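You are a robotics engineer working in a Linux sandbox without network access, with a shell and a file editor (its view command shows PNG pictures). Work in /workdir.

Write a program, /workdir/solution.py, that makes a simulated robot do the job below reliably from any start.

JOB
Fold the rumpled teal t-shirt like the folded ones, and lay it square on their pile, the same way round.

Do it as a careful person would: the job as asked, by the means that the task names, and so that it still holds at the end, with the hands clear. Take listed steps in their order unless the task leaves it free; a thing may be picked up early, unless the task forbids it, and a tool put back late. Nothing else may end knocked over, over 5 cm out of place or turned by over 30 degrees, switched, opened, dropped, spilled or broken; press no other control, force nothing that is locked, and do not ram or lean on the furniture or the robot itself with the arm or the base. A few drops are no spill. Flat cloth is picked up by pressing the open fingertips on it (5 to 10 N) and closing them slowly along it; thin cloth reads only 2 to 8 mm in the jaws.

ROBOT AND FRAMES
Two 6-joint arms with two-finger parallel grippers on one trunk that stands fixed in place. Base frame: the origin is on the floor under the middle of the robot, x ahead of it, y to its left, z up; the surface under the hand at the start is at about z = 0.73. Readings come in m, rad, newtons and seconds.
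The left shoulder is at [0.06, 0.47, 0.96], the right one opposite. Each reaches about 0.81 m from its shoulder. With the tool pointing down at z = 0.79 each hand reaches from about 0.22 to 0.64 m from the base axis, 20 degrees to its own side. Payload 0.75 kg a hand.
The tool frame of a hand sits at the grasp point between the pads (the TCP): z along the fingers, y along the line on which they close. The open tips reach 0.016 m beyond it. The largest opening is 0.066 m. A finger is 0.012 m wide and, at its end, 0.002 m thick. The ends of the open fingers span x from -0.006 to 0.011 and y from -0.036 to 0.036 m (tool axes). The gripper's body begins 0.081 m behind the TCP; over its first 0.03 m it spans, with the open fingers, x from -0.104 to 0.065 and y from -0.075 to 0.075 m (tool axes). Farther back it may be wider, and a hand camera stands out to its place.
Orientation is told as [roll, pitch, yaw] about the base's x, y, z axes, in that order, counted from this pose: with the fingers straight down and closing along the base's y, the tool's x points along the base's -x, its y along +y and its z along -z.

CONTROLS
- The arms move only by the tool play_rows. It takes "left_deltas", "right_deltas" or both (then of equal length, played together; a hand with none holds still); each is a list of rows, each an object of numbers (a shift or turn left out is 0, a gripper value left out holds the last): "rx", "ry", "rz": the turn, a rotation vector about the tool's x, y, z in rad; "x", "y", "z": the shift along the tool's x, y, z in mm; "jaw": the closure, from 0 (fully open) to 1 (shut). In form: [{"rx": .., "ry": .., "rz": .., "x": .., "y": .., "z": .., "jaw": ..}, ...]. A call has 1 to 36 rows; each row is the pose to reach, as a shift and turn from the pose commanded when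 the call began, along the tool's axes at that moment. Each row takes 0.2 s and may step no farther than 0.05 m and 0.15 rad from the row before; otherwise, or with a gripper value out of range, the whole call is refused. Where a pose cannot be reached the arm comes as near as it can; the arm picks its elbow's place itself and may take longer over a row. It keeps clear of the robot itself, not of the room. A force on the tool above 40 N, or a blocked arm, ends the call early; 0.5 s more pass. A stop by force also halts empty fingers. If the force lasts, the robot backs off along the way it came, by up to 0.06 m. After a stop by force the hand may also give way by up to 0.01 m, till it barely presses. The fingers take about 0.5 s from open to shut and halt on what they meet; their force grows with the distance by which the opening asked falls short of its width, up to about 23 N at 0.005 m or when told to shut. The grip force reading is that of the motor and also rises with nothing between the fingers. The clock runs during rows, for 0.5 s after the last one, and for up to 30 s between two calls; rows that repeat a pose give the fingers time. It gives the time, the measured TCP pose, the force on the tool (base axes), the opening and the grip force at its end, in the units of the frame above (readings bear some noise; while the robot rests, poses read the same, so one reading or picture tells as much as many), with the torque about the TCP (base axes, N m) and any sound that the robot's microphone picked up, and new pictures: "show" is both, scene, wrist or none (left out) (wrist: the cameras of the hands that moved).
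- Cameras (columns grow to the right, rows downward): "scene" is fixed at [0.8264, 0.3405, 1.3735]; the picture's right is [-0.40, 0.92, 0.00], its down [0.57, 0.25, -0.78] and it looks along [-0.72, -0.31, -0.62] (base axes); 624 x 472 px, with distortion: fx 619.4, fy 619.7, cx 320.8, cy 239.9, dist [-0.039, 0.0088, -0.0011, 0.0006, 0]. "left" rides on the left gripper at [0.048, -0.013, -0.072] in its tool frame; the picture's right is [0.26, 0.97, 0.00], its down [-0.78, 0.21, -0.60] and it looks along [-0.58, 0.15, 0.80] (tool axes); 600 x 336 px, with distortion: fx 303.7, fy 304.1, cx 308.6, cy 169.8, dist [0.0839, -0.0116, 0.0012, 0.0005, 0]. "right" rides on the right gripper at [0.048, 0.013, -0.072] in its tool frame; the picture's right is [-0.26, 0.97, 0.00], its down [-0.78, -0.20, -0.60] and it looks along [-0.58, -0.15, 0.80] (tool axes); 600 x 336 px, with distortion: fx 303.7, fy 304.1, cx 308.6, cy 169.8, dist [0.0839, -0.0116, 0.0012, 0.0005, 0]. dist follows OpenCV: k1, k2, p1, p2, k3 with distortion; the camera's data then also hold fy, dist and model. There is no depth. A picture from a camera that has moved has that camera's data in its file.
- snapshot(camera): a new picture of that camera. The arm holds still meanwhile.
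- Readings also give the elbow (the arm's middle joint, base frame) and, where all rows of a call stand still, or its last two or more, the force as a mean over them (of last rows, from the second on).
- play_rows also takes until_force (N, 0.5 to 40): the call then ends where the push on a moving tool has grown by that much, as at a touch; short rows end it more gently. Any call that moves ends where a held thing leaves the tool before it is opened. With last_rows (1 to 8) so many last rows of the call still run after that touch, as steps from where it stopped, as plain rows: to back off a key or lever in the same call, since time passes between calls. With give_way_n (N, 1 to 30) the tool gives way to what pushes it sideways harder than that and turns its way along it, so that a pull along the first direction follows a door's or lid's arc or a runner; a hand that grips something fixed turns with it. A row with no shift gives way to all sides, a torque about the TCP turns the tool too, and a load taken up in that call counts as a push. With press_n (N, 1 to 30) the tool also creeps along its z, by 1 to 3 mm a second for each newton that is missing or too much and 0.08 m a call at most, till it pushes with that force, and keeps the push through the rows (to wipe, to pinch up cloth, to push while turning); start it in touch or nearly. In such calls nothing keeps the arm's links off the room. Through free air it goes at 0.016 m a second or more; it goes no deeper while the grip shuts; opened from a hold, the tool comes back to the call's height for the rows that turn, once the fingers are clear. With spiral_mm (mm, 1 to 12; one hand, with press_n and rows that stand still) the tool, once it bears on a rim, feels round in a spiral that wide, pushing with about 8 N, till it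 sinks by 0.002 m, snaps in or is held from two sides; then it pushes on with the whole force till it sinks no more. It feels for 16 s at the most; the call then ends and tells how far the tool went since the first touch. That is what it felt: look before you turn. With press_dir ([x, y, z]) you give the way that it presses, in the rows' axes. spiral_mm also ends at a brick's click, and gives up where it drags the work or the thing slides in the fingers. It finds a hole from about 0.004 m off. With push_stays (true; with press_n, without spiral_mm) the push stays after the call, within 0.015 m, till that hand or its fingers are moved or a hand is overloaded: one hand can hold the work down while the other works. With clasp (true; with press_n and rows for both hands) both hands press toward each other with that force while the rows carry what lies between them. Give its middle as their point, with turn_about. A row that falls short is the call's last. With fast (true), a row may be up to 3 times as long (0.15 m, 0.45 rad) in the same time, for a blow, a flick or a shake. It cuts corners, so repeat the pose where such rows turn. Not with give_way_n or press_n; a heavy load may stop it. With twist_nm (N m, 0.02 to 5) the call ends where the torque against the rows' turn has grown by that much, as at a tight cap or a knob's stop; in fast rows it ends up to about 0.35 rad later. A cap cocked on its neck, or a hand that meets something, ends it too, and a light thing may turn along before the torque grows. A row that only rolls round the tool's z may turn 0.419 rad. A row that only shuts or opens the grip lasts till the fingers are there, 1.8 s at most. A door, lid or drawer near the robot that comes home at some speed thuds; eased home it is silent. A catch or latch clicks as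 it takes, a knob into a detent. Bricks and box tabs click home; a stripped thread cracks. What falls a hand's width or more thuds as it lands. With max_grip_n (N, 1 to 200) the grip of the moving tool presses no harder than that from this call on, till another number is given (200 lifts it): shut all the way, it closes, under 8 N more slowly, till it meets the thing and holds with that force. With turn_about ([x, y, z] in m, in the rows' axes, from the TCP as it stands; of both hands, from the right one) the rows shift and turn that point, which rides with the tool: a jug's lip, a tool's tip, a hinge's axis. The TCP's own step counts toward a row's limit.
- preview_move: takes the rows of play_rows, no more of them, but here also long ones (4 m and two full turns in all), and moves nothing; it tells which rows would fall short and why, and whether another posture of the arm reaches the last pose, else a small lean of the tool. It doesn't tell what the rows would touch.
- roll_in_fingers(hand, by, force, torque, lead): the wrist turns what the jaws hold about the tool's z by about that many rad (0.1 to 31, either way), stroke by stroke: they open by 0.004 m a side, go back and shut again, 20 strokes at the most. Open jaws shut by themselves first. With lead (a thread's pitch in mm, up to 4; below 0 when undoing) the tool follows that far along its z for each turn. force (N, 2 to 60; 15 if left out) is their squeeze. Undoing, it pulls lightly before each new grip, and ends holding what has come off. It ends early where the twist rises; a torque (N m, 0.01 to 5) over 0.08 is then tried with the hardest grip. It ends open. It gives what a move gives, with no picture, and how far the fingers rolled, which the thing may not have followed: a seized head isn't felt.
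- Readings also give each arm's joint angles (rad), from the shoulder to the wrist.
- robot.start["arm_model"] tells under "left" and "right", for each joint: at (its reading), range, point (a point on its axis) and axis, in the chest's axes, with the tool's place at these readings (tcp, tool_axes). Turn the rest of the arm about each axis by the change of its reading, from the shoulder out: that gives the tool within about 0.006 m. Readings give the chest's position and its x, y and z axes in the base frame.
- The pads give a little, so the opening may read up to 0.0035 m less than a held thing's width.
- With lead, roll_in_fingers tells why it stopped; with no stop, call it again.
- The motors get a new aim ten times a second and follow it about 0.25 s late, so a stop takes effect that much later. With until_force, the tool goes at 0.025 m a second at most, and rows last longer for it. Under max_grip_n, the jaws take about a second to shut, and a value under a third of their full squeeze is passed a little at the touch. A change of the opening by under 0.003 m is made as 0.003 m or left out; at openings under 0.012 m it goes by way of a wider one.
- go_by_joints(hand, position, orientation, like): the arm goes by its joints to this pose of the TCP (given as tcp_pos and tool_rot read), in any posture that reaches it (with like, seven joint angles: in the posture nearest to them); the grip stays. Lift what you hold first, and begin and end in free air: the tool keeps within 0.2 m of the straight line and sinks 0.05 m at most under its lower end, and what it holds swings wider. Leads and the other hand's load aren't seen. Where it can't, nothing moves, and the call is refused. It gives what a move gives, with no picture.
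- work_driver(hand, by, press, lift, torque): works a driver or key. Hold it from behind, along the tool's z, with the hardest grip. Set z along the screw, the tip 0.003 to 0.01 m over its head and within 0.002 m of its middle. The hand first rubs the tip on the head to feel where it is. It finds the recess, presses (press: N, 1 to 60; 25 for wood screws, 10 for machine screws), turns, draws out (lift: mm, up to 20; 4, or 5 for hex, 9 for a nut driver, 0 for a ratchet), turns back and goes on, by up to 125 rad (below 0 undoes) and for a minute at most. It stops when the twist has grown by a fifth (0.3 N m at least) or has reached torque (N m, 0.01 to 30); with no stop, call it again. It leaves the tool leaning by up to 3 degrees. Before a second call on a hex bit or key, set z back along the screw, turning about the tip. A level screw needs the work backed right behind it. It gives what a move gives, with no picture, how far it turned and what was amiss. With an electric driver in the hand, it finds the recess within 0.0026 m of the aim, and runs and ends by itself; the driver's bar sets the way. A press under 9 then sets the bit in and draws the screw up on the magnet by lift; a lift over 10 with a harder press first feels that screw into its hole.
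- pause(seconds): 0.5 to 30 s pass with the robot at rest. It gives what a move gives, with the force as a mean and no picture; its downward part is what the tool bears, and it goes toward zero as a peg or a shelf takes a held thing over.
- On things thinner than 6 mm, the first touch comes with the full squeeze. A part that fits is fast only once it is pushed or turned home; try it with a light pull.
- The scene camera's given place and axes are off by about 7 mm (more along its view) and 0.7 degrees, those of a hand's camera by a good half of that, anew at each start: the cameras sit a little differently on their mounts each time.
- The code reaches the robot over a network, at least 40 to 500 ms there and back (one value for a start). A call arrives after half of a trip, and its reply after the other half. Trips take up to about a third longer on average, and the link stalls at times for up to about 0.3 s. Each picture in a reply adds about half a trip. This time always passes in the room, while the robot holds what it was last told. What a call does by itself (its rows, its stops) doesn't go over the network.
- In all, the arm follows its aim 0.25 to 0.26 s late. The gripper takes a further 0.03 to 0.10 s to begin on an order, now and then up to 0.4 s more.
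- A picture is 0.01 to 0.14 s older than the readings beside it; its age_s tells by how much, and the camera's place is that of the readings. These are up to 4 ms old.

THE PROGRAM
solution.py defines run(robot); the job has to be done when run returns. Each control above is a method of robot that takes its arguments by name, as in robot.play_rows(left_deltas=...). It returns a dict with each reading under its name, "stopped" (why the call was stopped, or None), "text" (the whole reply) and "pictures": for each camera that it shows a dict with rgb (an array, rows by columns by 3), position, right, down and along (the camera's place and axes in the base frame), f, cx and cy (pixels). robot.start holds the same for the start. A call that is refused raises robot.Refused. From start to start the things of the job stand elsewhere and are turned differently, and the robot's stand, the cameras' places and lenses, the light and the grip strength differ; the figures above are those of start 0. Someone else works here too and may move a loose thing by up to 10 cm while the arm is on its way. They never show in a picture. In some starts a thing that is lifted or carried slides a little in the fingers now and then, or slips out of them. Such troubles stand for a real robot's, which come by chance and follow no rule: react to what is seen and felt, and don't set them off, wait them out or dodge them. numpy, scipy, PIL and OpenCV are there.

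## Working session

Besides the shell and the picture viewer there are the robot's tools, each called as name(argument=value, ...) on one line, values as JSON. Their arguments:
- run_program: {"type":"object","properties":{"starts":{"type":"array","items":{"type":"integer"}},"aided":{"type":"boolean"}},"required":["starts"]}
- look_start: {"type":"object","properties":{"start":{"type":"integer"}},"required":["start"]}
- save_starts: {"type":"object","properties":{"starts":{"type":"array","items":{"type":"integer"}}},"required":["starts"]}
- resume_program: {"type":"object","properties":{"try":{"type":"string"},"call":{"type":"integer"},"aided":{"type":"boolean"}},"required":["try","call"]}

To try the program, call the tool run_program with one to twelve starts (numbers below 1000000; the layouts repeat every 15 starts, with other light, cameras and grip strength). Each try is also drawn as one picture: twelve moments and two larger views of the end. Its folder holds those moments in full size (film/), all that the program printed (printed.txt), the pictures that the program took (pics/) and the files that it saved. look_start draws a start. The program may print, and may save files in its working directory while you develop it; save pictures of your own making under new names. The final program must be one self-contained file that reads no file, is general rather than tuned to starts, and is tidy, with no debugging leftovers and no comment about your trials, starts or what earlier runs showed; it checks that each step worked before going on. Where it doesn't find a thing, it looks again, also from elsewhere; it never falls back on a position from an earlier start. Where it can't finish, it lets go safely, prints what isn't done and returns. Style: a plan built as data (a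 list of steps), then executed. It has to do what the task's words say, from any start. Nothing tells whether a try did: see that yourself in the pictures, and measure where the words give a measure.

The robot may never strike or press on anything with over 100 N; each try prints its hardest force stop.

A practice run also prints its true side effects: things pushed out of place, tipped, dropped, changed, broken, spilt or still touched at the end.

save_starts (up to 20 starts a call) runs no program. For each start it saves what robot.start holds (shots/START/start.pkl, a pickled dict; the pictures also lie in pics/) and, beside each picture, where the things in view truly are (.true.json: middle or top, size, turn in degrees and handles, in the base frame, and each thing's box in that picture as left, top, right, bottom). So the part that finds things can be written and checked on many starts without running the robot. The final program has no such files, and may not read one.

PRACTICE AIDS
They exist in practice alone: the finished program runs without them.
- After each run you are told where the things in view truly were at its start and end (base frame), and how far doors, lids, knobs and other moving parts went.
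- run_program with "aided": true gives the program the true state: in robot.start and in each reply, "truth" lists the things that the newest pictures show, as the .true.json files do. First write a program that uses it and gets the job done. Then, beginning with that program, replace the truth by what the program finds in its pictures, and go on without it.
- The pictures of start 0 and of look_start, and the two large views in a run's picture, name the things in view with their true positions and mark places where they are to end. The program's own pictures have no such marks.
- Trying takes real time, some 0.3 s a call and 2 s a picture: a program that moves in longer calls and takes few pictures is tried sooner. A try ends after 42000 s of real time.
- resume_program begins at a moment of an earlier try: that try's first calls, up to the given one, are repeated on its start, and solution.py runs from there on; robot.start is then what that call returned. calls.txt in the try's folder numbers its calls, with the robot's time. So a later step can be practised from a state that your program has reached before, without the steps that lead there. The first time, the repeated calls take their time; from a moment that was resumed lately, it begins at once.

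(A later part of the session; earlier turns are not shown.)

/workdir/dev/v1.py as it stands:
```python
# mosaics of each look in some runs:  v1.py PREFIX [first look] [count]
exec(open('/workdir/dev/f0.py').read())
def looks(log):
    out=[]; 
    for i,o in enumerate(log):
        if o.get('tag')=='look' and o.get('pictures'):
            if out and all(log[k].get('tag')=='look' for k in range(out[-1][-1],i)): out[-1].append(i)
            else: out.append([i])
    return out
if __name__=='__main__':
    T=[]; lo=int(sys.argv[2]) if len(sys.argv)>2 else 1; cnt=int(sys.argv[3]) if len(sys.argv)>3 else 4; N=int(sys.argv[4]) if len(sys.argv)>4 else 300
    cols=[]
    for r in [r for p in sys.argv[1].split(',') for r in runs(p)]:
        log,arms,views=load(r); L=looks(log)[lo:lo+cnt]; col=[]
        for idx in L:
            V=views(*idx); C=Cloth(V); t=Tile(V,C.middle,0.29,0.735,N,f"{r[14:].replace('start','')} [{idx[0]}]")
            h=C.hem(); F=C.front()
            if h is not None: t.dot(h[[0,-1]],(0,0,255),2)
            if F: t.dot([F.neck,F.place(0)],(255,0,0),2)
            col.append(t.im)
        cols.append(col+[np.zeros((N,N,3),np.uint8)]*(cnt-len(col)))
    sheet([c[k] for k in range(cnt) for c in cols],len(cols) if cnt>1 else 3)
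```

```bash
cd /workdir; sed -n 425,485p src/p5_job.py; cat src/p1_arm.py
```

```text
        self.shake(*self.cloth.other_tips(0.024), SHAKE._replace(way=[(0.34, 0.43)] + SHAKE.way), SHAKE.span)

    def shake_out(self):
        self.shake(*self.cloth.tips(0.024), SHAKE, self.widest)

    def lay_flat(self):
        """Lift the shirt by the corners of its hem and lay it down with the print on top."""
        def afterwards(place):
            return self.pinch_effort(place(0.2 + 0.145j), place(0.2 - 0.145j))

        way, emblem = unit(self.hem[-1] - self.hem[0]), self.cloth.emblem
        first, last = self.hem[0] + way * (0.014 + 1j * HEM_INSET), self.hem[-1] + way * (-0.014 + 1j * HEM_INSET)
        face_up = emblem is not None and ((emblem - first) / way).imag > 0.18 and self.cloth.reach(emblem, 1j * way) > 0.08
        move = cheapest(plan_drape(self.arms, self.room(), pinch, FLATTEN, np.sign((pinch.line / way).real) * (-1 if face_up else 1),
                                   afterwards) for pinch in self.takes(first, last))
        self.perform(move, HEM_GRIP, fling=FLING)

    def halve(self):
        """Lift the shirt across its middle and lay it down on its lower half, clear of the pile's way."""
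        def afterwards(place):
            return self.onward(place, *self.stations).min(-1)

        front = self.front
        sides = (front.place(front.length - self.length + 1j * side * (front.half_width(side) - 0.014)) for side in (1, -1))
        self.perform(cheapest(plan_drape(self.arms, self.room(), pinch, HALVE._replace(span=pinch.span + FOLD_STRETCH),
                                         np.sign((1j * front.way / pinch.line).real), afterwards)
                              for pinch in self.takes(*sides)), SIDE_GRIP)

    def stack_holds(self, pile, side, hand, span, ahead=0.0):
        """The holds with which a halved shirt, taken by the fold line of one side, is laid on a pile.

        `hand` is 1 if the left hand has the collar's end, else -1. The shirt is laid so far to that side
        that the other fold line comes to lie where it can be pinched.
        """
        middle = pile.middle + pile.collar * (ahead + 1j * side * (self.width / 2 + STACK_LEAVE))
        line = hand * pile.collar * np.exp(1j * side * STACK_SKEW)
        return drape_holds(STACK._replace(span=span + FOLD_STRETCH), middle, line, side * hand, pile.top)

    def tuck_holds(self, pile, side, hand, span, ahead=0.0):
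        """The holds with which the side that hangs over a pile's edge is folded under."""
        middle = pile.middle + pile.collar * (ahead + 1j * side * (self.width / 2 + TUCK_LEAVE))
        return drape_holds(TUCK._replace(span=span + FOLD_STRETCH), middle, hand * pile.collar, side * hand, pile.top)

    def key_holds(self, pile):
        """The first and last holds of both folds onto a pile, for each first side and hand that may be used."""
        return {(side, hand): self.tuck_holds(pile, -side, hand, FOLD_SPAN)[::-3] + self.stack_holds(pile, side, hand, FOLD_SPAN)[::3]
                for side in (1, -1) for hand in (1, -1)}

    def stack_efforts(self, pile):
        return {key: effort(self.arms, holds, ALOFT, pile) for key, holds in self.key_holds(pile).items()}

    def onward(self, place, goals, costs):
        """How hard it is to draw the pile to each goal and fold a halved shirt onto it there.

        `place` gives the points of one or more such shirts on the table, `costs` are the goals' stack_efforts.
        """
        way, efforts = place(1) - place(0), []
        for (side, hand), cost in costs.items():
            pinch = Hold(place(0.1 + 1j * side * self.fold_line), TABLE_Z, hand * way, FOLD_SPAN)
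            efforts.append(np.add.outer(effort(self.arms, [pinch], WRY), cost)
                           + 0.5 * swing_between(np.asarray(pinch.line)[..., None], hand * goals.collar) ** 2)
"""Fold the teal t-shirt like the ones on the pile and lay it square on top of them.

The arms are first calibrated against the grain of the table. The shirt is shaken out, laid flat by
its hem and halved; its sides are folded under as it is laid on the pile. That takes both hands, so
the pile is drawn within their reach on its board and slid back afterwards. After every step the
robot looks at the shirt and goes on from the furthest step of PLAN whose result it sees.

Points on the table are complex numbers x + iy in the base frame; a direction is one of length 1.
"""
from collections import namedtuple
from functools import cached_property, partial, reduce
from itertools import islice

import cv2
import numpy as np
from scipy.ndimage import map_coordinates
from scipy.spatial.transform import Rotation

TABLE_Z = 0.73
UP = np.array([0.0, 0.0, 1.0])


class Setback(Exception):
    """A step did not work out."""


class OutOfReach(Setback):
    """A step cannot be done where the shirt lies now."""


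# ---------------------------------------------------------------- geometry

def at(point, z):
    point = np.asarray(point)
    return np.stack(np.broadcast_arrays(point.real, point.imag, z), -1).astype(float)


def flat(position):
    return position[..., 0] + 1j * position[..., 1]


def unit(vector):
    return vector / (np.abs(vector) + 1e-12)


def turn(vector):
    return Rotation.from_rotvec(vector).as_matrix()


def turn_between(first, second):
    """The rotation vector, in the axes of `first`, that leads to `second`."""
    return Rotation.from_matrix(first.T @ second).as_rotvec()


def excess(value):
    return np.maximum(value, 0.0) ** 2


FINGERS_DOWN = np.diag([-1.0, 1.0, -1.0])


def tool_axes(yaw, pitch=0.0, roll=0.0):
    """The hand's camera faces `yaw`; the fingers lean ahead by `pitch` and to the left by `roll`."""
    angles = np.stack(np.broadcast_arrays(yaw, -np.asarray(pitch), roll), -1)
    matrices = Rotation.from_euler("ZYX", angles.reshape(-1, 3)).as_matrix()
    return matrices.reshape(angles.shape[:-1] + (3, 3)) @ FINGERS_DOWN


# ---------------------------------------------------------------- arms

ELBOW = np.array([0.0596, 0.0, 0.3])
UPPER_ARM, ELBOW_OFFSET = np.linalg.norm(ELBOW), np.arctan2(ELBOW[0], ELBOW[2])
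FOREARM, HAND, FINGERTIP, JAW_SPAN = 0.3, 0.2, 0.016, 0.066
WRIST_REACH, FULL_STRETCH = 0.58, 0.598
STAND_FRONT, STAND_TOP = 0.175, 0.85
GRIPPER_BODY = np.array([(x, side * y, z) for side in (1, -1) for x, y, z in (
    (0.068, 0.03, -0.081), (0.03, 0.075, -0.081), (-0.03, 0.075, -0.081), (-0.104, 0.03, -0.081),
    (-0.118, 0.02, -0.12), (0.07, 0.02, -0.12), (0.0, 0.055, -0.04), (0.0, 0.04, -HAND))])
# Expected size of an arm's errors: joint offsets, shift and tilt of its base, shift and turn of its camera.
ERROR_SIZES = np.array([0.01, 0.01, 0.012, 0.04, 0.04, 0.07] + [0.004, 0.004, 0.012, 0.004, 0.004]
                       + [0.004] * 3 + [0.007] * 3)
ARM_ERRORS = 11

Pose = namedtuple("Pose", "position axes")


class Wall(namedtuple("Wall", "point outward")):
    """An edge of the table beyond which other furniture may stand."""

    def beyond(self, points):
        return ((points - self.point) / self.outward).real


def gripper_body(position, axes):
    return position[..., None, :] + GRIPPER_BODY @ np.swapaxes(axes, -1, -2)


class Arm:
    """Kinematics of one arm, and the difference between where it reads and where it truly is."""

    def __init__(self, name, side):
        self.name, self.side = name, side
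        self.shoulder = np.array([0.06, 0.47 * side, 0.96])
        self.errors = np.zeros(len(ERROR_SIZES))
        self.opening, self.walls = JAW_SPAN, []
        self.read = self.angles = self.width = self.command = self.goal = self.trim = self.fingers = None

    def take_reading(self, reply):
        axes = Rotation.from_euler("xyz", reply[f"{self.name}_tool_rot"]).as_matrix() @ FINGERS_DOWN
        self.read = Pose(np.array(reply[f"{self.name}_tcp_pos"]), axes)
        self.angles = np.delete(reply[f"{self.name}_joint angles"], 2)
        self.angles[[0, 3, 5]] *= -self.side
        self.width = reply[f"{self.name}_gripper_width"]

    def stay(self):
        """Take the place where the hand has come to rest as the one commanded."""
        self.command, self.goal, self.trim = self.read, self.pose(), np.zeros(3)

    def settle(self):
        """From now on make up for how far the hand rests from its goal; False if that is too far."""
        miss = self.goal.position - self.pose().position
        close = np.linalg.norm(miss) < 0.035
        self.trim = self.trim + close * miss
        return close

    def links(self, angles):
        """A point on each joint's axis, that axis, and the pose of the tool."""
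        position, axes, points, hinges = self.shoulder, np.eye(3), [], []
        for angle, hinge, link in zip(angles, np.eye(3)[[2, 1, 1, 2, 1, 2]],
                                      (0 * UP, ELBOW, FOREARM * UP, 0 * UP, 0 * UP, HAND * UP)):
            points.append(position)
            hinges.append(axes @ hinge)
            axes = axes @ turn(angle * hinge)
            position = position + axes @ link
        return np.array(points), np.array(hinges), Pose(position, axes)

    def solve(self, position, axes):
        """Joint angles for any number of poses, and the distance of the wrist from the shoulder."""
        wrist = position - HAND * axes[..., 2] - self.shoulder
        distance = np.linalg.norm(wrist, axis=-1)
        swing = np.angle(flat(wrist))
        bend = np.arccos(np.clip((distance ** 2 - UPPER_ARM ** 2 - FOREARM ** 2) / (2 * UPPER_ARM * FOREARM), -1, 1))
        lean = np.arctan2(np.abs(flat(wrist)), wrist[..., 2]) - np.angle(UPPER_ARM + FOREARM * np.exp(1j * bend))
        out = np.exp(1j * swing)
        forearm = np.stack([at(out * np.cos(lean + bend), -np.sin(lean + bend)), at(1j * out, 0.0),
                            at(out * np.sin(lean + bend), np.cos(lean + bend))], -2)
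        hand = forearm @ axes
        return np.stack([swing, lean - ELBOW_OFFSET, bend + ELBOW_OFFSET,
                         np.arctan2(hand[..., 1, 2], hand[..., 0, 2]), np.arccos(np.clip(hand[..., 2, 2], -1, 1)),
                         np.arctan2(hand[..., 2, 1], -hand[..., 2, 0])], -1), distance

    def strain(self, position, axes, floor=TABLE_Z, pile=None):
        """Grows from 0 as a pose nears the arm's limits or the gripper nears the floor, the pile, the stand or a wall."""
        angles, distance = self.solve(position, axes)
        body = gripper_body(position, axes)
        if pile:
            floor = np.where(beyond(pile, flat(body).T).T < 0.02, pile.top - 0.005, floor)
        off_stand = np.minimum(np.maximum(body[..., 0] - STAND_FRONT, body[..., 2] - STAND_TOP).min(-1),
                               np.maximum(position[..., 0] - STAND_FRONT - 0.01, position[..., 2] - STAND_TOP))
        berth = np.interp(body[..., 2], (0.97, 1.0, 1.15, 1.25), (0.065, 0.0, 0.0, -0.3))
        walls = sum(excess((berth + wall.beyond(flat(body))).max(-1) / 0.012) for wall in self.walls)
        return (walls + excess((distance - WRIST_REACH) / 0.015) + excess((np.abs(angles[..., 0]) - 1.6) / 0.2)
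                + excess((angles[..., 1] - 1.12) / 0.07)
                + excess((angles[..., 2] - 2.9) / 0.12) + excess((np.abs(angles[..., 3]) - 2.0) / 0.4)
                + excess((angles[..., 4] - 2.0) / 0.12) + excess((0.45 - angles[..., 4]) / 0.2)
                + excess((np.abs(angles[..., 5]) - 2.8) / 0.15)
                + excess((floor + 0.03 - body[..., 2]).max(-1) / 0.012) + excess((0.037 - off_stand) / 0.01))

    def error_slope(self, angles, point):
        """How each of the errors shifts and turns something that rides on the hand at this point."""
        points, hinges, tool = self.links(angles)
        eye, zero = np.eye(3), np.zeros((3, 3))
        tilt = np.cross(eye[:2], point - at(0.4, TABLE_Z)).T
        return np.block([[np.cross(hinges, point - points).T, eye, tilt, tool.axes, zero],
                         [hinges.T, zero, eye[:, :2], zero, tool.axes]])

    def corrected(self, pose, angles, sign):
        twist = sign * self.error_slope(angles, pose.position)[:, :ARM_ERRORS] @ self.errors[:ARM_ERRORS]
        return Pose(pose.position + twist[:3], turn(twist[3:]) @ pose.axes)

    def pose(self):
        """Where the tool truly is."""
        return self.corrected(self.read, self.angles, 1)

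    def aim(self, pose):
        """The pose to command so that the tool truly comes to this one, as far as the arm is long enough."""
        position, axes = self.corrected(pose, self.solve(*pose)[0], -1)
        wrist = position + self.trim - HAND * axes[:, 2] - self.shoulder
        return Pose(position + self.trim - wrist * max(1 - FULL_STRETCH / np.linalg.norm(wrist), 0.0), axes)


# ---------------------------------------------------------------- motion

ROW_SHIFT, ROW_TURN, ROWS_PER_CALL, FAST_PACE = 0.045, 0.135, 36, 3

# Where the hands go next ({arm: Pose}), how wide they open on the way, and in how many rows at least.
Way = namedtuple("Way", "poses opening rows", defaults=(None, 1))


def rows_needed(first, second):
    return max(np.linalg.norm(second.position - first.position) / ROW_SHIFT,
               np.linalg.norm(turn_between(first.axes, second.axes)) / ROW_TURN)


def straight(arm, start, end, share):
    return Pose(start.position + share * (end.position - start.position),
                start.axes @ turn(share * turn_between(start.axes, end.axes)))


def by_joints(arm, start, end, share):
    """Between two poses in free air; the hand does not dip on the way."""
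    first, last = arm.solve(*start)[0], arm.solve(*end)[0]
    position, axes = arm.links(first + share * (last - first))[2]
    lowest = min(start.position[2] + share * (end.position[2] - start.position[2]), 1.0)
    return Pose(position + max(lowest - position[2], 0.0) * UP, axes)


class Body:
    """Moves both arms through true poses and keeps their readings."""

    def __init__(self, robot):
        self.robot = robot
        self.arms = self.left, self.right = Arm("left", 1), Arm("right", -1)
        self.reply = robot.start
        for arm in self.arms:
            arm.take_reading(robot.start)
            arm.stay()

    def move(self, *ways, between=straight, show=None, **options):
        """Go through the ways; returns why the robot stopped early, or None."""
        arms = [arm for arm in self.arms if any(arm in way.poses for way in ways)]
        paths = {arm: [(arm.goal, arm.opening)] for arm in arms}
        pace = FAST_PACE if options.get("fast") else 1
        for way in ways:
            ends = {arm: (paths[arm][-1][0], way.poses.get(arm) or paths[arm][-1][0]) for arm in arms}
            samples = [[between(arm, *ends[arm], k / 8) for k in range(9)] for arm in arms]
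            count = max(way.rows, int(np.ceil(8 / pace * max(rows_needed(*pair) for poses in samples
                                                             for pair in zip(poses, poses[1:])))))
            for arm in arms:
                before = paths[arm][-1][1]
                after = way.opening if way.opening is not None and arm in way.poses else before
                paths[arm] += [(between(arm, *ends[arm], k / count), before + (after - before) * k / count)
                               for k in range(1, count + 1)]
        return self.play({arm: path[1:] for arm, path in paths.items()}, pace, show, **options)

    def play(self, paths, pace, show, **options):
        length = len(next(iter(paths.values())))
        for first in range(0, length, ROWS_PER_CALL):
            call = dict(options)
            if show and first + ROWS_PER_CALL >= length:
                call["show"] = show
            for arm, path in paths.items():
                call[f"{arm.name}_deltas"] = self.rows(arm, path[first:first + ROWS_PER_CALL], pace)
            self.reply = self.robot.play_rows(**call)
            for arm in self.arms:
                arm.take_reading(self.reply)
            short = [arm for arm in paths if any(key.startswith(f"{arm.name} hand out") for key in self.reply)]
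            behind = max(np.linalg.norm(arm.read.position - arm.command.position) for arm in paths) > 0.04
            stopped = self.reply["stopped"] or ("a hand fell short" if short and behind else None)
            for arm in paths if stopped else short:
                arm.stay()
            if stopped:
                return stopped
        return None

    @staticmethod
    def rows(arm, path, pace):
        origin, rows = arm.command, []
        for arm.goal, arm.opening in path:
            aim = arm.aim(arm.goal)
            arm.command = straight(arm, arm.command, aim, 1 / max(rows_needed(arm.command, aim) / (1.08 * pace), 1))
            numbers = [*1000 * origin.axes.T @ (arm.command.position - origin.position),
                       *turn_between(origin.axes, arm.command.axes), np.clip(1 - arm.opening / JAW_SPAN, 0, 1)]
            rows.append(dict(zip(("x", "y", "z", "rx", "ry", "rz", "jaw"), map(float, numbers))))
        return rows

    def views(self):
        """The hand cameras' pictures of the last reply."""
        pictures = self.reply.get("pictures") or {}
        return [View(arm, pictures[arm.name]) for arm in self.arms if arm.name in pictures]
```

```bash
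cd /workdir; for d in runs/040_* runs/041_* runs/047_*; do s=${d##*start}; echo "$d L$((s%15)) $(grep -m1 'pile (' $d/notes.txt | cut -c1-32) | $(grep -A1 '^halve' $d/notes.txt | grep cost | head -1) | $(grep -A1 '^stack' $d/notes.txt | grep cost | head -1) | slides $(grep -c slide $d/notes.txt)"; done
```

```text
runs/040_start165 L0     pile (0.765-0.241j) 50 b[0.7 |     cost 0.8+11.7 [0.45+0.07j 0.31+0.18j] [ 60. 106.] |     cost 6.6+3.1 [0.41+0.14j 0.64-0.13j] [ 17. 109.] | slides 9
runs/040_start166 L1     pile (0.421-0.359j) -1 b[0.4 |     cost 0.5+4.4 [0.46+0.02j 0.43+0.18j] [91. 26.] |     cost 14.9+1.0 [0.4+0.07j 0.4-0.3j ] [115. 151.] | slides 4
runs/040_start167 L2     pile (0.37-0.506j) 2 b[0.375 |     cost 1.1+6.8 [0.42-0.02j 0.45+0.2j ] [90.  2.] |     cost 1.1+0.4 [0.37+0.13j 0.31-0.26j] [ 89. 121.] | slides 7
runs/040_start168 L3     pile (0.407-0.522j) 2 b[0.41 |     cost 1.0+7.4 [0.42-0.04j 0.45+0.18j] [89.  2.] |     cost 0.9+0.4 [0.39+0.1j  0.3 -0.25j] [ 90. 118.] | slides 8
runs/040_start169 L4     pile (0.792-0.358j) 45 b[0.7 |     cost 3.5+21.5 [0.5 +0.j   0.45+0.22j] [89.  2.] |     cost 9.8+0.7 [0.38+0.15j 0.37-0.23j] [ 93. 167.] | slides 9
runs/040_start170 L5     pile (0.383-0.511j) 3 b[0.38 |     cost 1.1+7.4 [0.42-0.03j 0.45+0.18j] [88. -6.] |     cost 1.0+0.3 [0.37+0.11j 0.28-0.25j] [ 83. 119.] | slides 9
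runs/040_start171 L6     pile (0.372-0.516j) -1 b[0.3 |     cost 1.0+6.7 [0.43-0.01j 0.45+0.18j] [92.  2.] |     cost 1.1+0.3 [0.39+0.1j  0.35-0.27j] [ 89. 131.] | slides 12
runs/040_start172 L7     pile (0.777-0.378j) 48 b[0.7 |     cost 0.6+6.4 [0.46+0.j   0.47+0.02j] [86. 18.] |     cost 1.0+4.1 [0.37+0.07j 0.41-0.2j ] [106. 116.] | slides 7
runs/040_start174 L9     pile (0.378-0.509j) -3 b[0.3 |     cost 0.9+6.6 [0.42-0.04j 0.43+0.18j] [89.  2.] |     cost 1.0+0.3 [0.36+0.09j 0.34-0.27j] [ 90. 126.] | slides 10
runs/040_start178 L13     pile (0.379-0.305j) 0 b[0.38 |     cost 0.6+3.6 [0.42+0.04j 0.41+0.2j ] [90. 26.] |     cost 4.0+2.3 [0.38+0.09j 0.4 -0.28j] [116. 147.] | slides 6
runs/040_start179 L14     pile (0.416-0.563j) -1 b[0.4 |     cost 1.2+14.1 [0.47-0.04j 0.43+0.14j] [91.  2.] |     cost 1.4+2.8 [0.36+0.06j 0.33-0.29j] [ 92. 128.] | slides 9
runs/040_start184 L4     pile (0.793-0.355j) 46 b[0.7 |     cost 2.7+20.5 [0.49+0.j   0.45+0.22j] [91. 10.] |     cost 8.7+0.5 [0.39+0.14j 0.37-0.23j] [ 99. 168.] | slides 10
runs/041_start180 L0     pile (0.764-0.243j) 50 b[0.7 |     cost 2.5+11.5 [0.45+0.07j 0.31+0.16j] [ 65. 114.] |     cost 2.3+1.1 [0.41+0.13j 0.64-0.11j] [ 26. 110.] | slides 8
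runs/041_start181 L1     pile (0.421-0.361j) -1 b[0.4 |     cost 0.8+4.1 [0.47+0.03j 0.41+0.22j] [90. 18.] |     cost 1.6+0.5 [0.36+0.13j 0.37-0.24j] [105. 133.] | slides 8
runs/041_start183 L3     pile (0.406-0.522j) 2 b[0.41 |     cost 1.1+7.4 [0.43-0.05j 0.45+0.18j] [90.  2.] |     cost 1.8+0.3 [0.38+0.1j  0.29-0.27j] [ 90. 125.] | slides 6
runs/041_start185 L5     pile (0.382-0.51j) 2 b[0.383 |     cost 0.9+7.1 [0.43-0.03j 0.41+0.18j] [90. 10.] |     cost 5.5+0.8 [0.35+0.09j 0.39-0.29j] [ 97. 148.] | slides 7
runs/041_start187 L7     pile (0.777-0.38j) 48 b[0.78 |     cost 1.8+23.5 [0.5 +0.j  0.45+0.2j] [91. 10.] |     cost 1.8+0.3 [0.39+0.11j 0.37-0.25j] [101. 161.] | slides 9
runs/041_start188 L8     pile (0.37-0.31j) 2 b[0.375, |     cost 0.6+3.6 [0.42+0.04j 0.41+0.2j ] [90. 26.] |     cost 3.5+0.4 [0.38+0.09j 0.37-0.28j] [117. 141.] | slides 7
runs/041_start189 L9     pile (0.379-0.507j) -2 b[0.3 |     cost 1.0+6.8 [0.42+0.j   0.45+0.18j] [92.  2.] |     cost 1.0+0.4 [0.37+0.09j 0.36-0.27j] [ 90. 131.] | slides 9
runs/041_start190 L10     pile (0.475-0.413j) -3 b[0.4 |     cost 0.5+5.3 [0.5 -0.02j 0.41+0.2j ] [89. 26.] |     cost 3.1+0.4 [0.38+0.09j 0.38-0.28j] [114. 149.] | slides 7
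runs/041_start191 L11     pile (0.438-0.317j) 0 b[0.44 |     cost 0.6+4.5 [0.5 +0.03j 0.41+0.2j ] [94. 26.] |     cost 4.2+0.5 [0.38+0.1j  0.36-0.28j] [116. 137.] | slides 6
runs/041_start192 L12     pile (0.374-0.516j) -1 b[0.3 |     cost 1.0+6.7 [0.42-0.04j 0.45+0.18j] [89.  2.] |     cost 1.2+0.7 [0.38+0.1j  0.36-0.28j] [ 89. 129.] | slides 11
runs/041_start197 L2     pile (0.37-0.507j) 3 b[0.375 |     cost 1.3+7.3 [0.42-0.03j 0.43+0.18j] [91. -6.] |     cost 1.9+0.7 [0.35+0.11j 0.36-0.29j] [ 80. 137.] | slides 11
runs/041_start199 L4  |  |  | slides 0
runs/047_start1003 L13     pile (0.38-0.305j) 2 b[0.384 |     cost 0.6+3.6 [0.43+0.01j 0.39+0.22j] [90. 26.] |     cost 4.0+1.8 [0.36+0.11j 0.39-0.26j] [115. 136.] | slides 7
runs/047_start1005 L0     pile (0.764-0.241j) 50 b[0.7 |     cost 0.6+12.8 [0.45+0.08j 0.33+0.2j ] [64. 98.] |     cost 6.3+0.6 [0.43+0.13j 0.64-0.11j] [ 10. 110.] | slides 8
runs/047_start1024 L4     pile (0.796-0.357j) 46 b[0.7 |  |  | slides 0
runs/047_start1028 L8     pile (0.368-0.31j) 2 b[0.375 |     cost 0.7+5.9 [0.46+0.06j 0.43+0.06j] [89. 10.] |     cost 7.8+0.4 [0.48+0.15j 0.49-0.2j ] [100.  75.] | slides 8
runs/047_start1029 L9     pile (0.379-0.506j) -3 b[0.3 |     cost 1.0+6.6 [0.42-0.04j 0.45+0.18j] [88.  2.] |     cost 1.5+0.4 [0.37+0.09j 0.34-0.29j] [ 92. 134.] | slides 7
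runs/047_start1079 L14     pile (0.417-0.563j) 0 b[0.42 |     cost 1.0+13.4 [0.47-0.04j 0.43+0.16j] [90.  2.] |     cost 1.2+0.7 [0.37+0.08j 0.34-0.29j] [ 91. 130.] | slides 12
runs/047_start1080 L0     pile (0.764-0.239j) 50 b[0.7 |     cost 0.6+12.8 [0.44+0.07j 0.33+0.2j ] [60. 98.] |     cost 5.6+0.4 [0.42+0.14j 0.64-0.08j] [ 12. 118.] | slides 8
runs/047_start1084 L4     pile (0.795-0.354j) 46 b[0.7 |  |  | slides 0
runs/047_start1088 L8     pile (0.368-0.311j) 2 b[0.37 |     cost 0.6+3.6 [0.42+0.06j 0.41+0.2j ] [90. 26.] |     cost 3.2+0.5 [0.38+0.09j 0.39-0.27j] [115. 145.] | slides 6
runs/047_start1094 L14     pile (0.418-0.563j) 0 b[0.42 |     cost 4.4+18.6 [0.48-0.06j 0.41-0.04j] [96. -6.] |     cost 14.9+1.4 [0.49+0.03j 0.46-0.26j] [81. 73.] | slides 16
runs/047_start1096 L1     pile (0.421-0.36j) -1 b[0.42 |     cost 0.6+4.4 [0.47+0.02j 0.41+0.2j ] [90. 26.] |     cost 3.9+0.4 [0.38+0.09j 0.37-0.27j] [116. 138.] | slides 5
runs/047_start199 L4     pile (0.795-0.354j) 46 b[0.7 |     cost 2.5+22.5 [0.5 +0.j   0.43+0.22j] [90. 10.] |     cost 8.5+0.7 [0.37+0.14j 0.36-0.23j] [101. 166.] | slides 10
```

```bash
cd /workdir; cat dev/g1.sh; ls dev; cat dev/y.py | head -120
```

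```text
cd /workdir
(OUT=a python dev/g1.py $1 $2 $3 $4 > /tmp/a.txt 2>&1 &  OUT=b python dev/g1.py $5 $6 $7 $8 > /tmp/b.txt 2>&1; wait); cat /tmp/a.txt /tmp/b.txt | grep -v "^   BAD" | cut -c1-600; python -c "
import cv2,numpy as np
cv2.imwrite('/workdir/viz/a.png',np.vstack([cv2.imread('/workdir/viz/a.png'),cv2.imread('/workdir/viz/b.png')]))"
base0.py
base1.py
c1.py
c2.py
c3.py
cal0.py
cal1.py
cal2.py
chain.py
chain2.py
dry.py
e1.py
e2.py
e3.py
e4.py
e5.py
e6.py
e7.py
e8.py
err_31.pkl
err_46.pkl
f0.py
f1.py
f10.py
f11.py
f12.py
f13.py
f14.py
f15.py
f16.py
f17.py
f18.py
f19.py
f2.py
f20.py
f3.py
f4.py
f5.py
f6.py
f7.py
f8.py
f9.py
fake.py
fake_truth.py
g1.py
g1.sh
g10.py
g11.py
g12.py
g2.py
g3.py
g4.py
g5.py
g6.py
g7.py
g8.py
g9.py
h1.py
h2.py
h3.py
h4.py
h5.py
h6.py
h7.py
h8.py
i0.py
i1.py
i2.py
i3.py
i4.py
i5.py
j1.py
j2.py
j3.py
j4.py
j5.py
j6.py
j7.py
j8.py
k1.py
k2.py
m1.py
m2.py
m3.py
m4.py
m5.py
m6.py
m7.py
mk.sh
n1.py
n2.py
n3.py
n4.py
n5.py
n6.py
n7.py
o1.py
o2.py
o3.py
o4.py
o5.py
o6.py
sheet.py
sub.py
t1.py
t10.py
t2.py
t3.py
t4.py
t5.py
t6.py
t7.py
t8.py
t9.py
v1.py
v10.py
v2.py
v3.py
v4.py
v5.py
v6.py
v7.py
v8.py
v9.py
vis0.py
why.py
wrap.py
x1.py
x2.py
x3.py
x4.py
x5.py
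x6.py
x7.py
x8.py
x9.py
y.py
z.py
RESTORE = False; LIMIT = 130
def true_state(robot):
    tr = {x['name']: x for o in robot.log for x in o.get('truth', [])}
    if 'small teal t-shirt' not in tr: return ''
    O, T = tr['folded orange t-shirt'], tr['small teal t-shirt']; m = complex(*O['centre'][:2]); c = np.exp(1j*np.radians(O['yaw']+90))
    loc = lambda p: (complex(*p[:2])-m)/c*1000
    return ' '.join([f'      T ctr {loc(T["centre"]):.0f} top {T["top_z"]} neck {loc(T["neck"]):.0f} C', *[f'{p:.0f}' for p in sorted((loc(p) for p in T['corners']), key=np.angle)], rigid(robot)])
def vary():
    look = Job.look
    def look2(job):
        look(job)
        if job.on_pile: note(true_state(job.body.robot), 'loose', job.loose, 'print', job.cloth.emblem and f'{job.print_miss()*1000:.0f}', *([f'{m:.0f}' for m in job.corner_misses()*1000] + [f'fault {job.fault()*1000:.0f}'] if job.package else []))
    Job.look = look2
    EXTRA()
EXTRA = lambda: None
```

```bash
cd /workdir; ls runs/047_start1094 | head; grep -nE '^ *\[?(15[5-9]|16[0-9]|21[3-9]|22[0-3])\b' runs/047_start1094/trace.txt | cut -c1-260 | head -60; head -5 runs/047_start1094/trace.txt | cut -c1-300
```

```text
calls.txt
film
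film.png
log
notes.txt
pics
printed.txt
solution.py
state.pkl
trace.txt
207:[155] draw_pile n=23 t=567.9 real=3617 r:[ 0.381 -0.46   0.911] e=[-4.701 -0.785 -1.704] F=[-8.7, 0.1, 0.5] w=0.0 stops so far:1, the hardest at 44 N
208:[156] draw_pile n=11 t=570.7 real=3619 r:[ 0.383 -0.445  0.753] e=[0.488 0.597 1.097] F=[1.1, -1.3, 3.9] w=0.0 stops so far:1, the hardest at 44 N
209:[157] draw_pile n=2 t=571.7 real=3620 r:[ 0.385 -0.438  0.745] e=[-1.623  1.201  1.679] F=[-1.8, -0.7, 4.9] w=0.0 stops so far:1, the hardest at 44 N
210:[158] draw_pile n=17 t=574.5 real=3623 r:[ 0.383 -0.343  0.745] e=[  2.424 -91.544   3.201] F=[-1.1, -0.1, 1.1] w=0.0 stopped:stopped in row 12 (right hand): the force on the tool passed its limit at 44 N (the readings are from after the stop); the command
211:[159] draw_pile n=7 t=576.5 real=3625 r:[ 0.381 -0.455  0.913] e=[ 1.66  -2.443  3.977] F=[1.7, -0.4, 4.2] w=0.0 stops so far:2, the hardest at 44 N
212:[160] pile n=11 t=579.4 real=3628 r:[ 0.339 -0.348  1.099] e=[ -0.264  -3.727 -13.573] F=[-0.7, -0.3, -6.1] w=0.0658 stops so far:2, the hardest at 44 N right
213:[161] pile n=12 t=582.6 real=3632 r:[ 0.286 -0.088  1.143] e=[-1.571 -1.098 -6.32 ] F=[-8.0, -14.8, -11.6] w=0.0658 stops so far:2, the hardest at 44 N right
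214:[162] pile n=12 t=585.7 real=3635 r:[ 0.53  -0.291  1.039] e=[-2.523 -0.038 -2.755] F=[3.7, 0.6, 5.5] w=0.0658 stops so far:2, the hardest at 44 N right
217:[163] draw_pile n=17 t=591.3 real=3641 r:[ 0.317 -0.443  0.911] e=[-1.883  1.372 -6.725] F=[11.5, -1.7, -1.5] w=0.0 stops so far:2, the hardest at 44 N
218:[164] draw_pile n=11 t=594.1 real=3644 r:[ 0.315 -0.427  0.753] e=[ 0.099 -0.682 -1.678] F=[0.4, -0.8, 4.9] w=0.0 stops so far:2, the hardest at 44 N
219:[165] draw_pile n=2 t=595.1 real=3644 r:[ 0.316 -0.42   0.745] e=[-2.463 -0.02  -1.105] F=[-4.0, -1.6, 7.2] w=0.0 stops so far:2, the hardest at 44 N
220:[166] draw_pile n=14 t=597.8 real=3647 r:[ 0.329 -0.361  0.745] e=[-13.112 -57.105   0.095] F=[2.3, 0.2, 0.5] w=0.0 stopped:stopped in row 11 (right hand): the force on the tool passed its limit at 52 N (the readings are from after the stop); the commanded
221:[167] draw_pile n=7 t=599.8 real=3648 r:[ 0.316 -0.439  0.913] e=[-1.274 -3.389  4.811] F=[1.6, -1.0, 5.6] w=0.0 stops so far:3, the hardest at 52 N
222:[168] pile n=10 t=602.5 real=3651 r:[ 0.351 -0.377  1.099] e=[-1.101  1.206 -8.493] F=[-10.6, 2.2, -4.8] w=0.0658 stops so far:3, the hardest at 52 N right
223:[169] pile n=12 t=605.7 real=3655 r:[ 0.299 -0.117  1.143] e=[ 1.604 -2.282 -7.036] F=[-7.1, -12.0, -9.7] w=0.0658 stops so far:3, the hardest at 52 N right
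277:[213] look n=36 t=766.6 real=4483 r:[ 0.06  -0.136  1.016] e=[ 1.128  0.245 -5.066] F=[1.5, -14.7, -4.9] w=0.0661 stops so far:4, the hardest at 52 N right
282:[214] tuck n=22 t=772.7 real=4489 l:[ 0.337 -0.135  0.941] e=[ 2.292  3.437 -1.545] F=[-11.6, 21.5, -3.2] w=0.0423 r:[ 0.296 -0.287  0.94 ] e=[-1.025  1.678 -8.058] F=[8.4, 6.2, 1.6] w=0.0437 stops so far:4, the hardest at 52 N
283:[215] tuck n=4 t=774.1 real=4492 l:[ 0.337 -0.135  0.836] e=[ 4.967 -0.004  4.252] F=[1.7, -3.8, 3.1] w=0.0423 r:[ 0.296 -0.287  0.835] e=[0.23  2.741 1.852] F=[0.9, 1.6, 5.0] w=0.0437 stops so far:4, the hardest at 52 N right left
284:[216] tuck n=5 t=780.7 real=4780 l:[ 0.335 -0.13   0.796] e=[ 0.118 -5.867  7.828] F=[1.7, -6.6, 6.2] w=0.0063 r:[ 0.292 -0.29   0.795] e=[-0.171  5.1    1.552] F=[-1.4, 2.9, 6.2] w=0.0032 stops so far:4, the hardest at 52 N
286:[217] tuck n=8 t=782.9 real=4860 l:[ 0.405 -0.155  0.948] e=[ -2.551  -0.516 -27.784] F=[11.8, -24.2, -2.0] w=0.0059 r:[ 0.361 -0.316  0.952] e=[ -4.08    0.969 -13.75 ] F=[1.0, 2.6, -6.6] w=0.0032 stops so far:4, the hardest at 52 N
287:[218] tuck n=7 t=785.0 real=4930 l:[ 0.304 -0.128  0.818] e=[ -0.577   0.512 -16.53 ] F=[5.2, -15.9, -4.0] w=0.0059 r:[ 0.266 -0.29   0.821] e=[-2.743  0.862 -1.219] F=[-6.3, -1.7, 1.1] w=0.0032 stops so far:4, the hardest at 52 N
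289:[219] tuck n=6 t=788.0 real=5019 l:[ 0.289 -0.124  0.958] e=[  1.619   5.363 -31.511] F=[0.1, 0.3, -7.9] w=0.0301 r:[ 0.252 -0.286  0.961] e=[ -3.936  -1.847 -11.384] F=[-0.2, -1.1, -7.1] w=0.0301 stops so far:4, the hardest at 52 N
290:[220] look n=24 t=793.5 real=5023 l:[0.28 0.29 1.2 ] e=[ 1.064  4.307 -8.394] F=[9.5, -3.1, 6.3] w=0.0301 stops so far:4, the hardest at 52 N
291:[221] look n=9 t=796.0 real=5025 r:[ 0.287 -0.277  1.177] e=[  3.321   1.581 -11.675] F=[-0.7, 2.2, -7.8] w=0.0658 stops so far:4, the hardest at 52 N right
292:[222] look n=10 t=798.8 real=5028 r:[ 0.532 -0.393  1.095] e=[-3.808  1.632 -8.133] F=[-15.2, 2.3, -6.9] w=0.0658 stops so far:4, the hardest at 52 N right
293:[223] look n=16 t=802.8 real=5031 r:[ 0.153 -0.036  1.108] e=[ -1.561   6.638 -18.068] F=[0.8, 11.4, 2.3] w=0.0658 stops so far:4, the hardest at 52 N right
## FAULT string
[1] survey n=18 t=4.2 real=5 l:[0.3  0.27 1.15] e=[-0.6  1.3 -0.3] F=[6.0, -3.4, 6.6] w=0.0661 r:[ 0.3  -0.27  1.15] e=[0.1 1.  0.5] F=[4.6, 5.5, 6.3] w=0.0661 right left
[2] survey n=11 t=7.2 real=9 l:[0.53 0.24 1.05] e=[0.5 1.1 2.2] F=[-22.4, 2.2, -5.1] w=0.0661 r:[ 0.53 -0.24  1.05] e=[0.7 1.6 2. ] F=[-24.0, -3.3, -5.8] w=0.0661 right left
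[3] survey n=9 t=9.9 real=12 l:[0.38 0.15 1.25] e=[ 6.7 -0.4 -8.4] F=[12.7, -7.3, 12.5] w=0.0661 r:[ 0.38 -0.15  1.25] e=[ 6.2  0.2 -7.4] F=[14.0, 7.4, 13.3] w=0.0661 right left
[4] survey n=5 t=11.6 real=14 l:[0.48 0.14 1.15] e=[-2.3  0.9  3.1] F=[-17.5, 5.9, -9.4] w=0.0661 r:[ 0.48 -0.14  1.15] e=[-1.2 -1.8 -0.1] F=[-15.1, -6.0, -8.0] w=0.0661 right left
```

```bash
cd /workdir; cat dev/wrap.py | head -120; cat dev/x7.py | head -120
```

```text
# ==== development wrapper
import os, pickle, time, builtins
np.set_printoptions(precision=3, suppress=True, linewidth=160)
START = int(os.getcwd().split('start')[-1].split('_')[0]) if 'start' in os.getcwd() else 0
T0 = time.time()
def trace(*a):
    with open('trace.txt', 'a') as f: builtins.print(*a, file=f)
class Logged:
    def __init__(s, robot):
        s.r, s.start, s.Refused, s.log, s.tag, s.arms = robot, robot.start, robot.Refused, [dict(robot.start, tag='start')], '', ()
    def play_rows(s, **k):
        o = s.r.play_rows(**k); n = len(k.get('left_deltas') or k.get('right_deltas'))
        s.log.append(dict(o, tag=s.tag, goal={a.name: tuple(a.goal) for a in s.arms}))
        extra = [f'{k}:{v}' for k, v in o.items() if not any(k.endswith(e) for e in ('_tcp_pos','_tool_rot','_force',' force','_moment','_width',' angles','_elbow','z of','position','axes','truth','pictures','text','time_s','goal','tag')) and v is not None]
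        trace(f"[{len(s.log)-1}] {s.tag} n={n} t={o.get('time_s')} real={time.time()-T0:.0f}", *[f"{a.name[0]}:{a.goal.position} e={(np.array(o[a.name+'_tcp_pos'])-a.command.position)*1000} F={o[a.name+'_ft_force']} w={o[a.name+'_gripper_width']}" for a in s.arms if a.name+'_deltas' in k], *extra, *[x for x in o.get('pictures') or {}])
        return o
    def go_by_joints(s, **k):
        o = s.r.go_by_joints(**k); s.log.append(dict(o, tag=s.tag)); h = k['hand']
        trace(f"[{len(s.log)-1}] joints t={o.get('time_s')} e={(np.array(o[h+'_tcp_pos'])-k['position'])*1000}")
        return o
def save(job, robot):
    os.makedirs('log', exist_ok=True)
    for k, o in enumerate(robot.log):
        if not os.path.exists(f'log/{k:04d}.pkl'):
            pickle.dump(o, open(f'log/{k:04d}.pkl', 'wb')); o.pop('pictures', None) if k else None
    pickle.dump(dict(errors=[a.errors for a in job.arms], fingers=[a.fingers for a in job.arms], table=job.table, pile=job.pile and tuple(job.pile), home=job.home and tuple(job.home)), open('state.pkl', 'wb'))
import glob, traceback
def begin(robot):
    robot = Logged(robot); job = Job(robot); robot.arms = job.arms
    return robot, job
def restore(job):
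    old = sorted(glob.glob(f'/workdir/runs/*_start{START}/state.pkl'))
    if not old: return False
    S = pickle.load(open(old[0], 'rb')); job.table = S['table']; job.pile = job.home = Folded(*S.get('home', S['pile'])); job.board = job.board_home = Folded(job.pile.middle + job.pile.collar * (0.005 + 0.005j), job.pile.collar, 0.21, 0.25, 0.738)
    for a, e, f in zip(job.arms, S['errors'], S['fingers']): a.errors, a.fingers, a.walls = e, f, far_edges(job.table); a.stay()
    return True
def seen(job):
    c, f, p = job.cloth, job.front, job.package
    s = f'A {c.area:.3f}' + ('' if c.whole else ' part') + (' hem' if job.hem is not None else '')
    for n, f in (('flat', f), ('half', job.half)):
        if f: s += f' {n} L {f.length:.3f} hw {f.half_width(1):.3f} {f.half_width(-1):.3f} bow {f.bow:.3f} emb {((c.emblem-f.neck)/f.way).imag:.3f} over {((f.cloth.outline-f.neck)/f.way).real.max():.3f}'
    if p: s += f' pkg {p.width:.3f}x{p.length:.3f} out {beyond(p, c.outline).max():.3f}'
    if p and job.on_pile: s += f' off {np.round((p.middle-job.pile.middle)/job.pile.collar, 3)} {np.angle(p.collar/job.pile.collar):.2f}'
    return s
def note(*a):
    trace('##', *a)
    with open('notes.txt', 'a') as f: builtins.print(*a, file=f)
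def rigid(robot):
    tr = {x['name']: x for o in robot.log for x in o.get('truth', [])}
    return ' '.join(f"{k.split()[-2 if 'shirt' in k else -1][0]}{tr[k]['centre'][:2]}{tr[k]['yaw']:.0f}" for k in ('linen board', 'folded orange t-shirt') if k in tr)
def teal_truth(robot):
    for o in robot.log[::-1]:
        for t in o.get('truth', []):
            if 'teal' in t['name']: return {k: t[k] for k in ('centre', 'corners', 'top_z', 'neck') if k in t}
plain_run, plain_print = run, print
def instrument(robot):
    global PLAN, print
    def print(*a): note(*a)
    def wrap(name, before=None, after=None):
        inner = getattr(Job, name)
        def outer(job, *a, **k):
            old = robot.tag
            if before: before(job, *a, **k)
            try: return inner(job, *a, **k)
            finally:
                if after: after(job, *a, **k)
                robot.tag = old
        setattr(Job, name, outer)
    def tag(t): return lambda job, *a, **k: setattr(robot, 'tag', t)
    def looked(job):
        if job.cloth is not None: note(f'  [{len(robot.log)-1}] {(time.time()-T0)/60:.0f}min', seen(job))
        save(job, robot)
        if time.time()-T0 > LIMIT*60: raise TimeoutError
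    def made(job, r): robot.arms = job.arms; JOB.append(job); RESTORE and restore(job); SETUP(job)
    wrap('__init__', after=made); wrap('look', tag('look'), looked); wrap('survey', tag('survey'))
    wrap('measure_pile', tag('pile'), lambda job, near: job.pile and note('    pile', np.round(job.pile.middle, 3), round(np.degrees(np.angle(job.pile.collar))), rigid(robot)))
    wrap('pinch', lambda job, move, *a, **k: note(f'    cost {move.effort:.1f}+{move.drawback:.1f}', np.round([move.holds[0].middle, move.holds[-1].middle], 2), np.degrees(np.angle([move.holds[0].line, move.holds[-1].line])).round()))
    wrap('slide', lambda job, sl, move: note(f'    [{len(robot.log)}] slide {"P" if sl.touch is PUSH else "D"}{next(iter(move.poses[0])).name[0]}{move.effort:.0f} sh{len(job.shunned)}', np.round((move.holds[0]-job.board.middle)/job.board.collar, 3), np.round((move.holds[1]-move.holds[0])/job.board.collar, 3), '->', np.round(sl.board.middle, 3), round(np.degrees(np.angle(sl.board.collar)))))
    wrap('pinch', after=lambda job, move, o: note('    grip', [a.width for a in move.poses[0]]))
    wrap('let_go', lambda job, arms, *a: note('    held', [a.width for a in arms]))
    wrap('pull_taut', after=lambda job, *a: note('    span', round(np.linalg.norm(np.subtract(*[a.goal.position + FINGERTIP * a.goal.axes[:, 2] for a in job.arms])), 3)))
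    for step in PLAN: wrap(step.act.__name__, tag(step.act.__name__))
    PLAN = [s._replace(act=getattr(Job, s.act.__name__), name=s.act.__name__) for s in PLAN]
LIMIT = 200; JOB = []; RESTORE = True; SETUP = lambda job: None
def run(robot):
    robot = Logged(robot); instrument(robot); vary()
    try: plain_run(robot)
    except TimeoutError: note('TIME')
    except Exception: note(traceback.format_exc()[-900:]); plain_print('CRASH')
    finally:
        save(JOB[0], robot); note(teal_truth(robot), rigid(robot))
    plain_print(' '.join(l.strip()[:12] for l in open('notes.txt') if l[0] not in ' {' or 'setback' in l))
```

```bash
cd /workdir; cat dev/o6.py; cat dev/f0.py; grep -c "has been moved" runs/04*/notes.txt | grep -v ":0"
```

```text
# has_moved: the look before and the close pictures. RUN:lookcall
exec(open('/workdir/dev/v1.py').read().split("if __name__")[0])
T=[]
for spec in sys.argv[1].split(','):
    r,i=spec.split(':'); i=int(i); r=runs(r)[0]; log,arms,views=load(r); L={idx[-1]:idx for idx in looks(log)}
    V=views(*L[i]); C=Cloth(V)
    if C.area<0.055: C=Cloth(V,0.75)
    k=next(k for k in range(i+1,len(log)) if log[k].get('pictures')); W=views(k)
    t=Tile(V,C.middle,0.29,C.z,336); t.line(C.outline); u=Tile(W,C.middle,0.29,C.z,336); u.line(C.outline)
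    wood,yellow,_=mosaic(W,CLOTH_GRID,C.z,'wood','yellow'); m=morph((wood>0.8)&(yellow<0.2)&(C.depth>0.01)&C.plain,cv2.MORPH_OPEN,3); u.dot(CLOTH_GRID.points[m],(255,0,255),1); u.text(str(m.sum()))
    T.append(np.hstack([t.im,u.im,W[0].rgb[...,::-1]]))
sheet(T,1)
import sys,pickle,time,glob,os
exec(''.join(open(f).read() for f in sorted(glob.glob('/workdir/src/p*.py'))))
np.set_printoptions(precision=3,suppress=True,linewidth=170)
MEAN=[np.mean([pickle.load(open(f,'rb'))[k] for f in glob.glob('/workdir/dev/err_*.pkl')],0)*(np.arange(17)<11) for k in (0,1)]
def runs(pre): return sorted(glob.glob('/workdir/runs/'+pre+'*'),key=lambda r:(r[:17],int(r.split('start')[1].split('_')[0])))
def load(run):
    log=pickle.load(open(run+'/log.pkl','rb')) if os.path.exists(run+'/log.pkl') else [pickle.load(open(f,'rb')) for f in sorted(glob.glob(run+'/log/*.pkl'))]; arms=[Arm('left',1),Arm('right',-1)]
    f=f"/workdir/dev/err_{run.split('start')[1].split('_')[0]}.pkl"; E=pickle.load(open(f,'rb')) if os.path.exists(f) else MEAN
    for a,e in zip(arms,E): a.errors=e.copy()
    if os.path.exists(run+'/state.pkl'):
        S=pickle.load(open(run+'/state.pkl','rb'))
        for a,e,f in zip(arms,S['errors'],S['fingers']): a.errors=e; a.fingers=f
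    def views(*idx):
        out=[]
        for i in idx:
            o=log[i]
            for a in arms:
                if a.name in (o.get('pictures') or {}):
                    j=i
                    while a.name+'_tcp_pos' not in log[j]: j-=1
                    a.take_reading(log[j]); v=View(a,o['pictures'][a.name]); v.r,v.g,v.b=np.moveaxis(v.rgb,-1,0); out.append(v)
        return out
    return log,arms,views
class Tile:
    def __init__(s,views,c,half,z=0.735,n=500,label=''):
        for v in views: v.r,v.g,v.b=np.moveaxis(v.rgb,-1,0)
        s.g=Grid(c-half*(1+1j),c+half*(1+1j),2*half/n); s.n=n
        s.im=np.ascontiguousarray(np.stack(mosaic(views,s.g,z,'b','g','r')[:3],-1)[:n,:n][::-1,::-1].astype(np.uint8)); s.text(label)
    def text(s,t,row=0): cv2.putText(s.im,t,(5,18+18*row),0,0.55,(255,255,255),2)
    def px(s,p): i=(p-s.g.low)/s.g.cell; return (int(round(s.n-1-i.imag)),int(round(s.n-1-i.real)))
    def dot(s,p,col=(0,0,255),r=3):
        for q in np.atleast_1d(p): cv2.circle(s.im,s.px(q),r,col,-1)
    def line(s,P,col=(0,0,255),closed=False): cv2.polylines(s.im,[np.array([s.px(p) for p in P])],closed,col,1)
def sheet(tiles,w=3,name='a'):
    t=[getattr(x,'im',x) for x in tiles]
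    while len(t)%w: t.append(t[0]*0)
    cv2.imwrite(f'/workdir/viz/{name}.png',np.vstack([np.hstack(t[i:i+w]) for i in range(0,len(t),w)]))
def teal(o):
    t=[t for t in o.get('truth',[]) if 'teal' in t['name']]; return t[0] if t else None
def box(F): return F.middle+F.collar*(np.array([1,1,-1,-1])*F.length/2+1j*np.array([1,-1,-1,1])*F.width/2)
def state(run): return pickle.load(open(run+'/state.pkl','rb'))
if 'table' in Cloth.__init__.__code__.co_varnames[:3]:
    _Cloth=Cloth
    def Cloth(views,z=CLOTH_Z): return _Cloth(views,np.ones(ROOM_GRID.shape),z)
runs/041_start187/notes.txt:2
runs/047_start1024/notes.txt:6
runs/047_start1079/notes.txt:19
```

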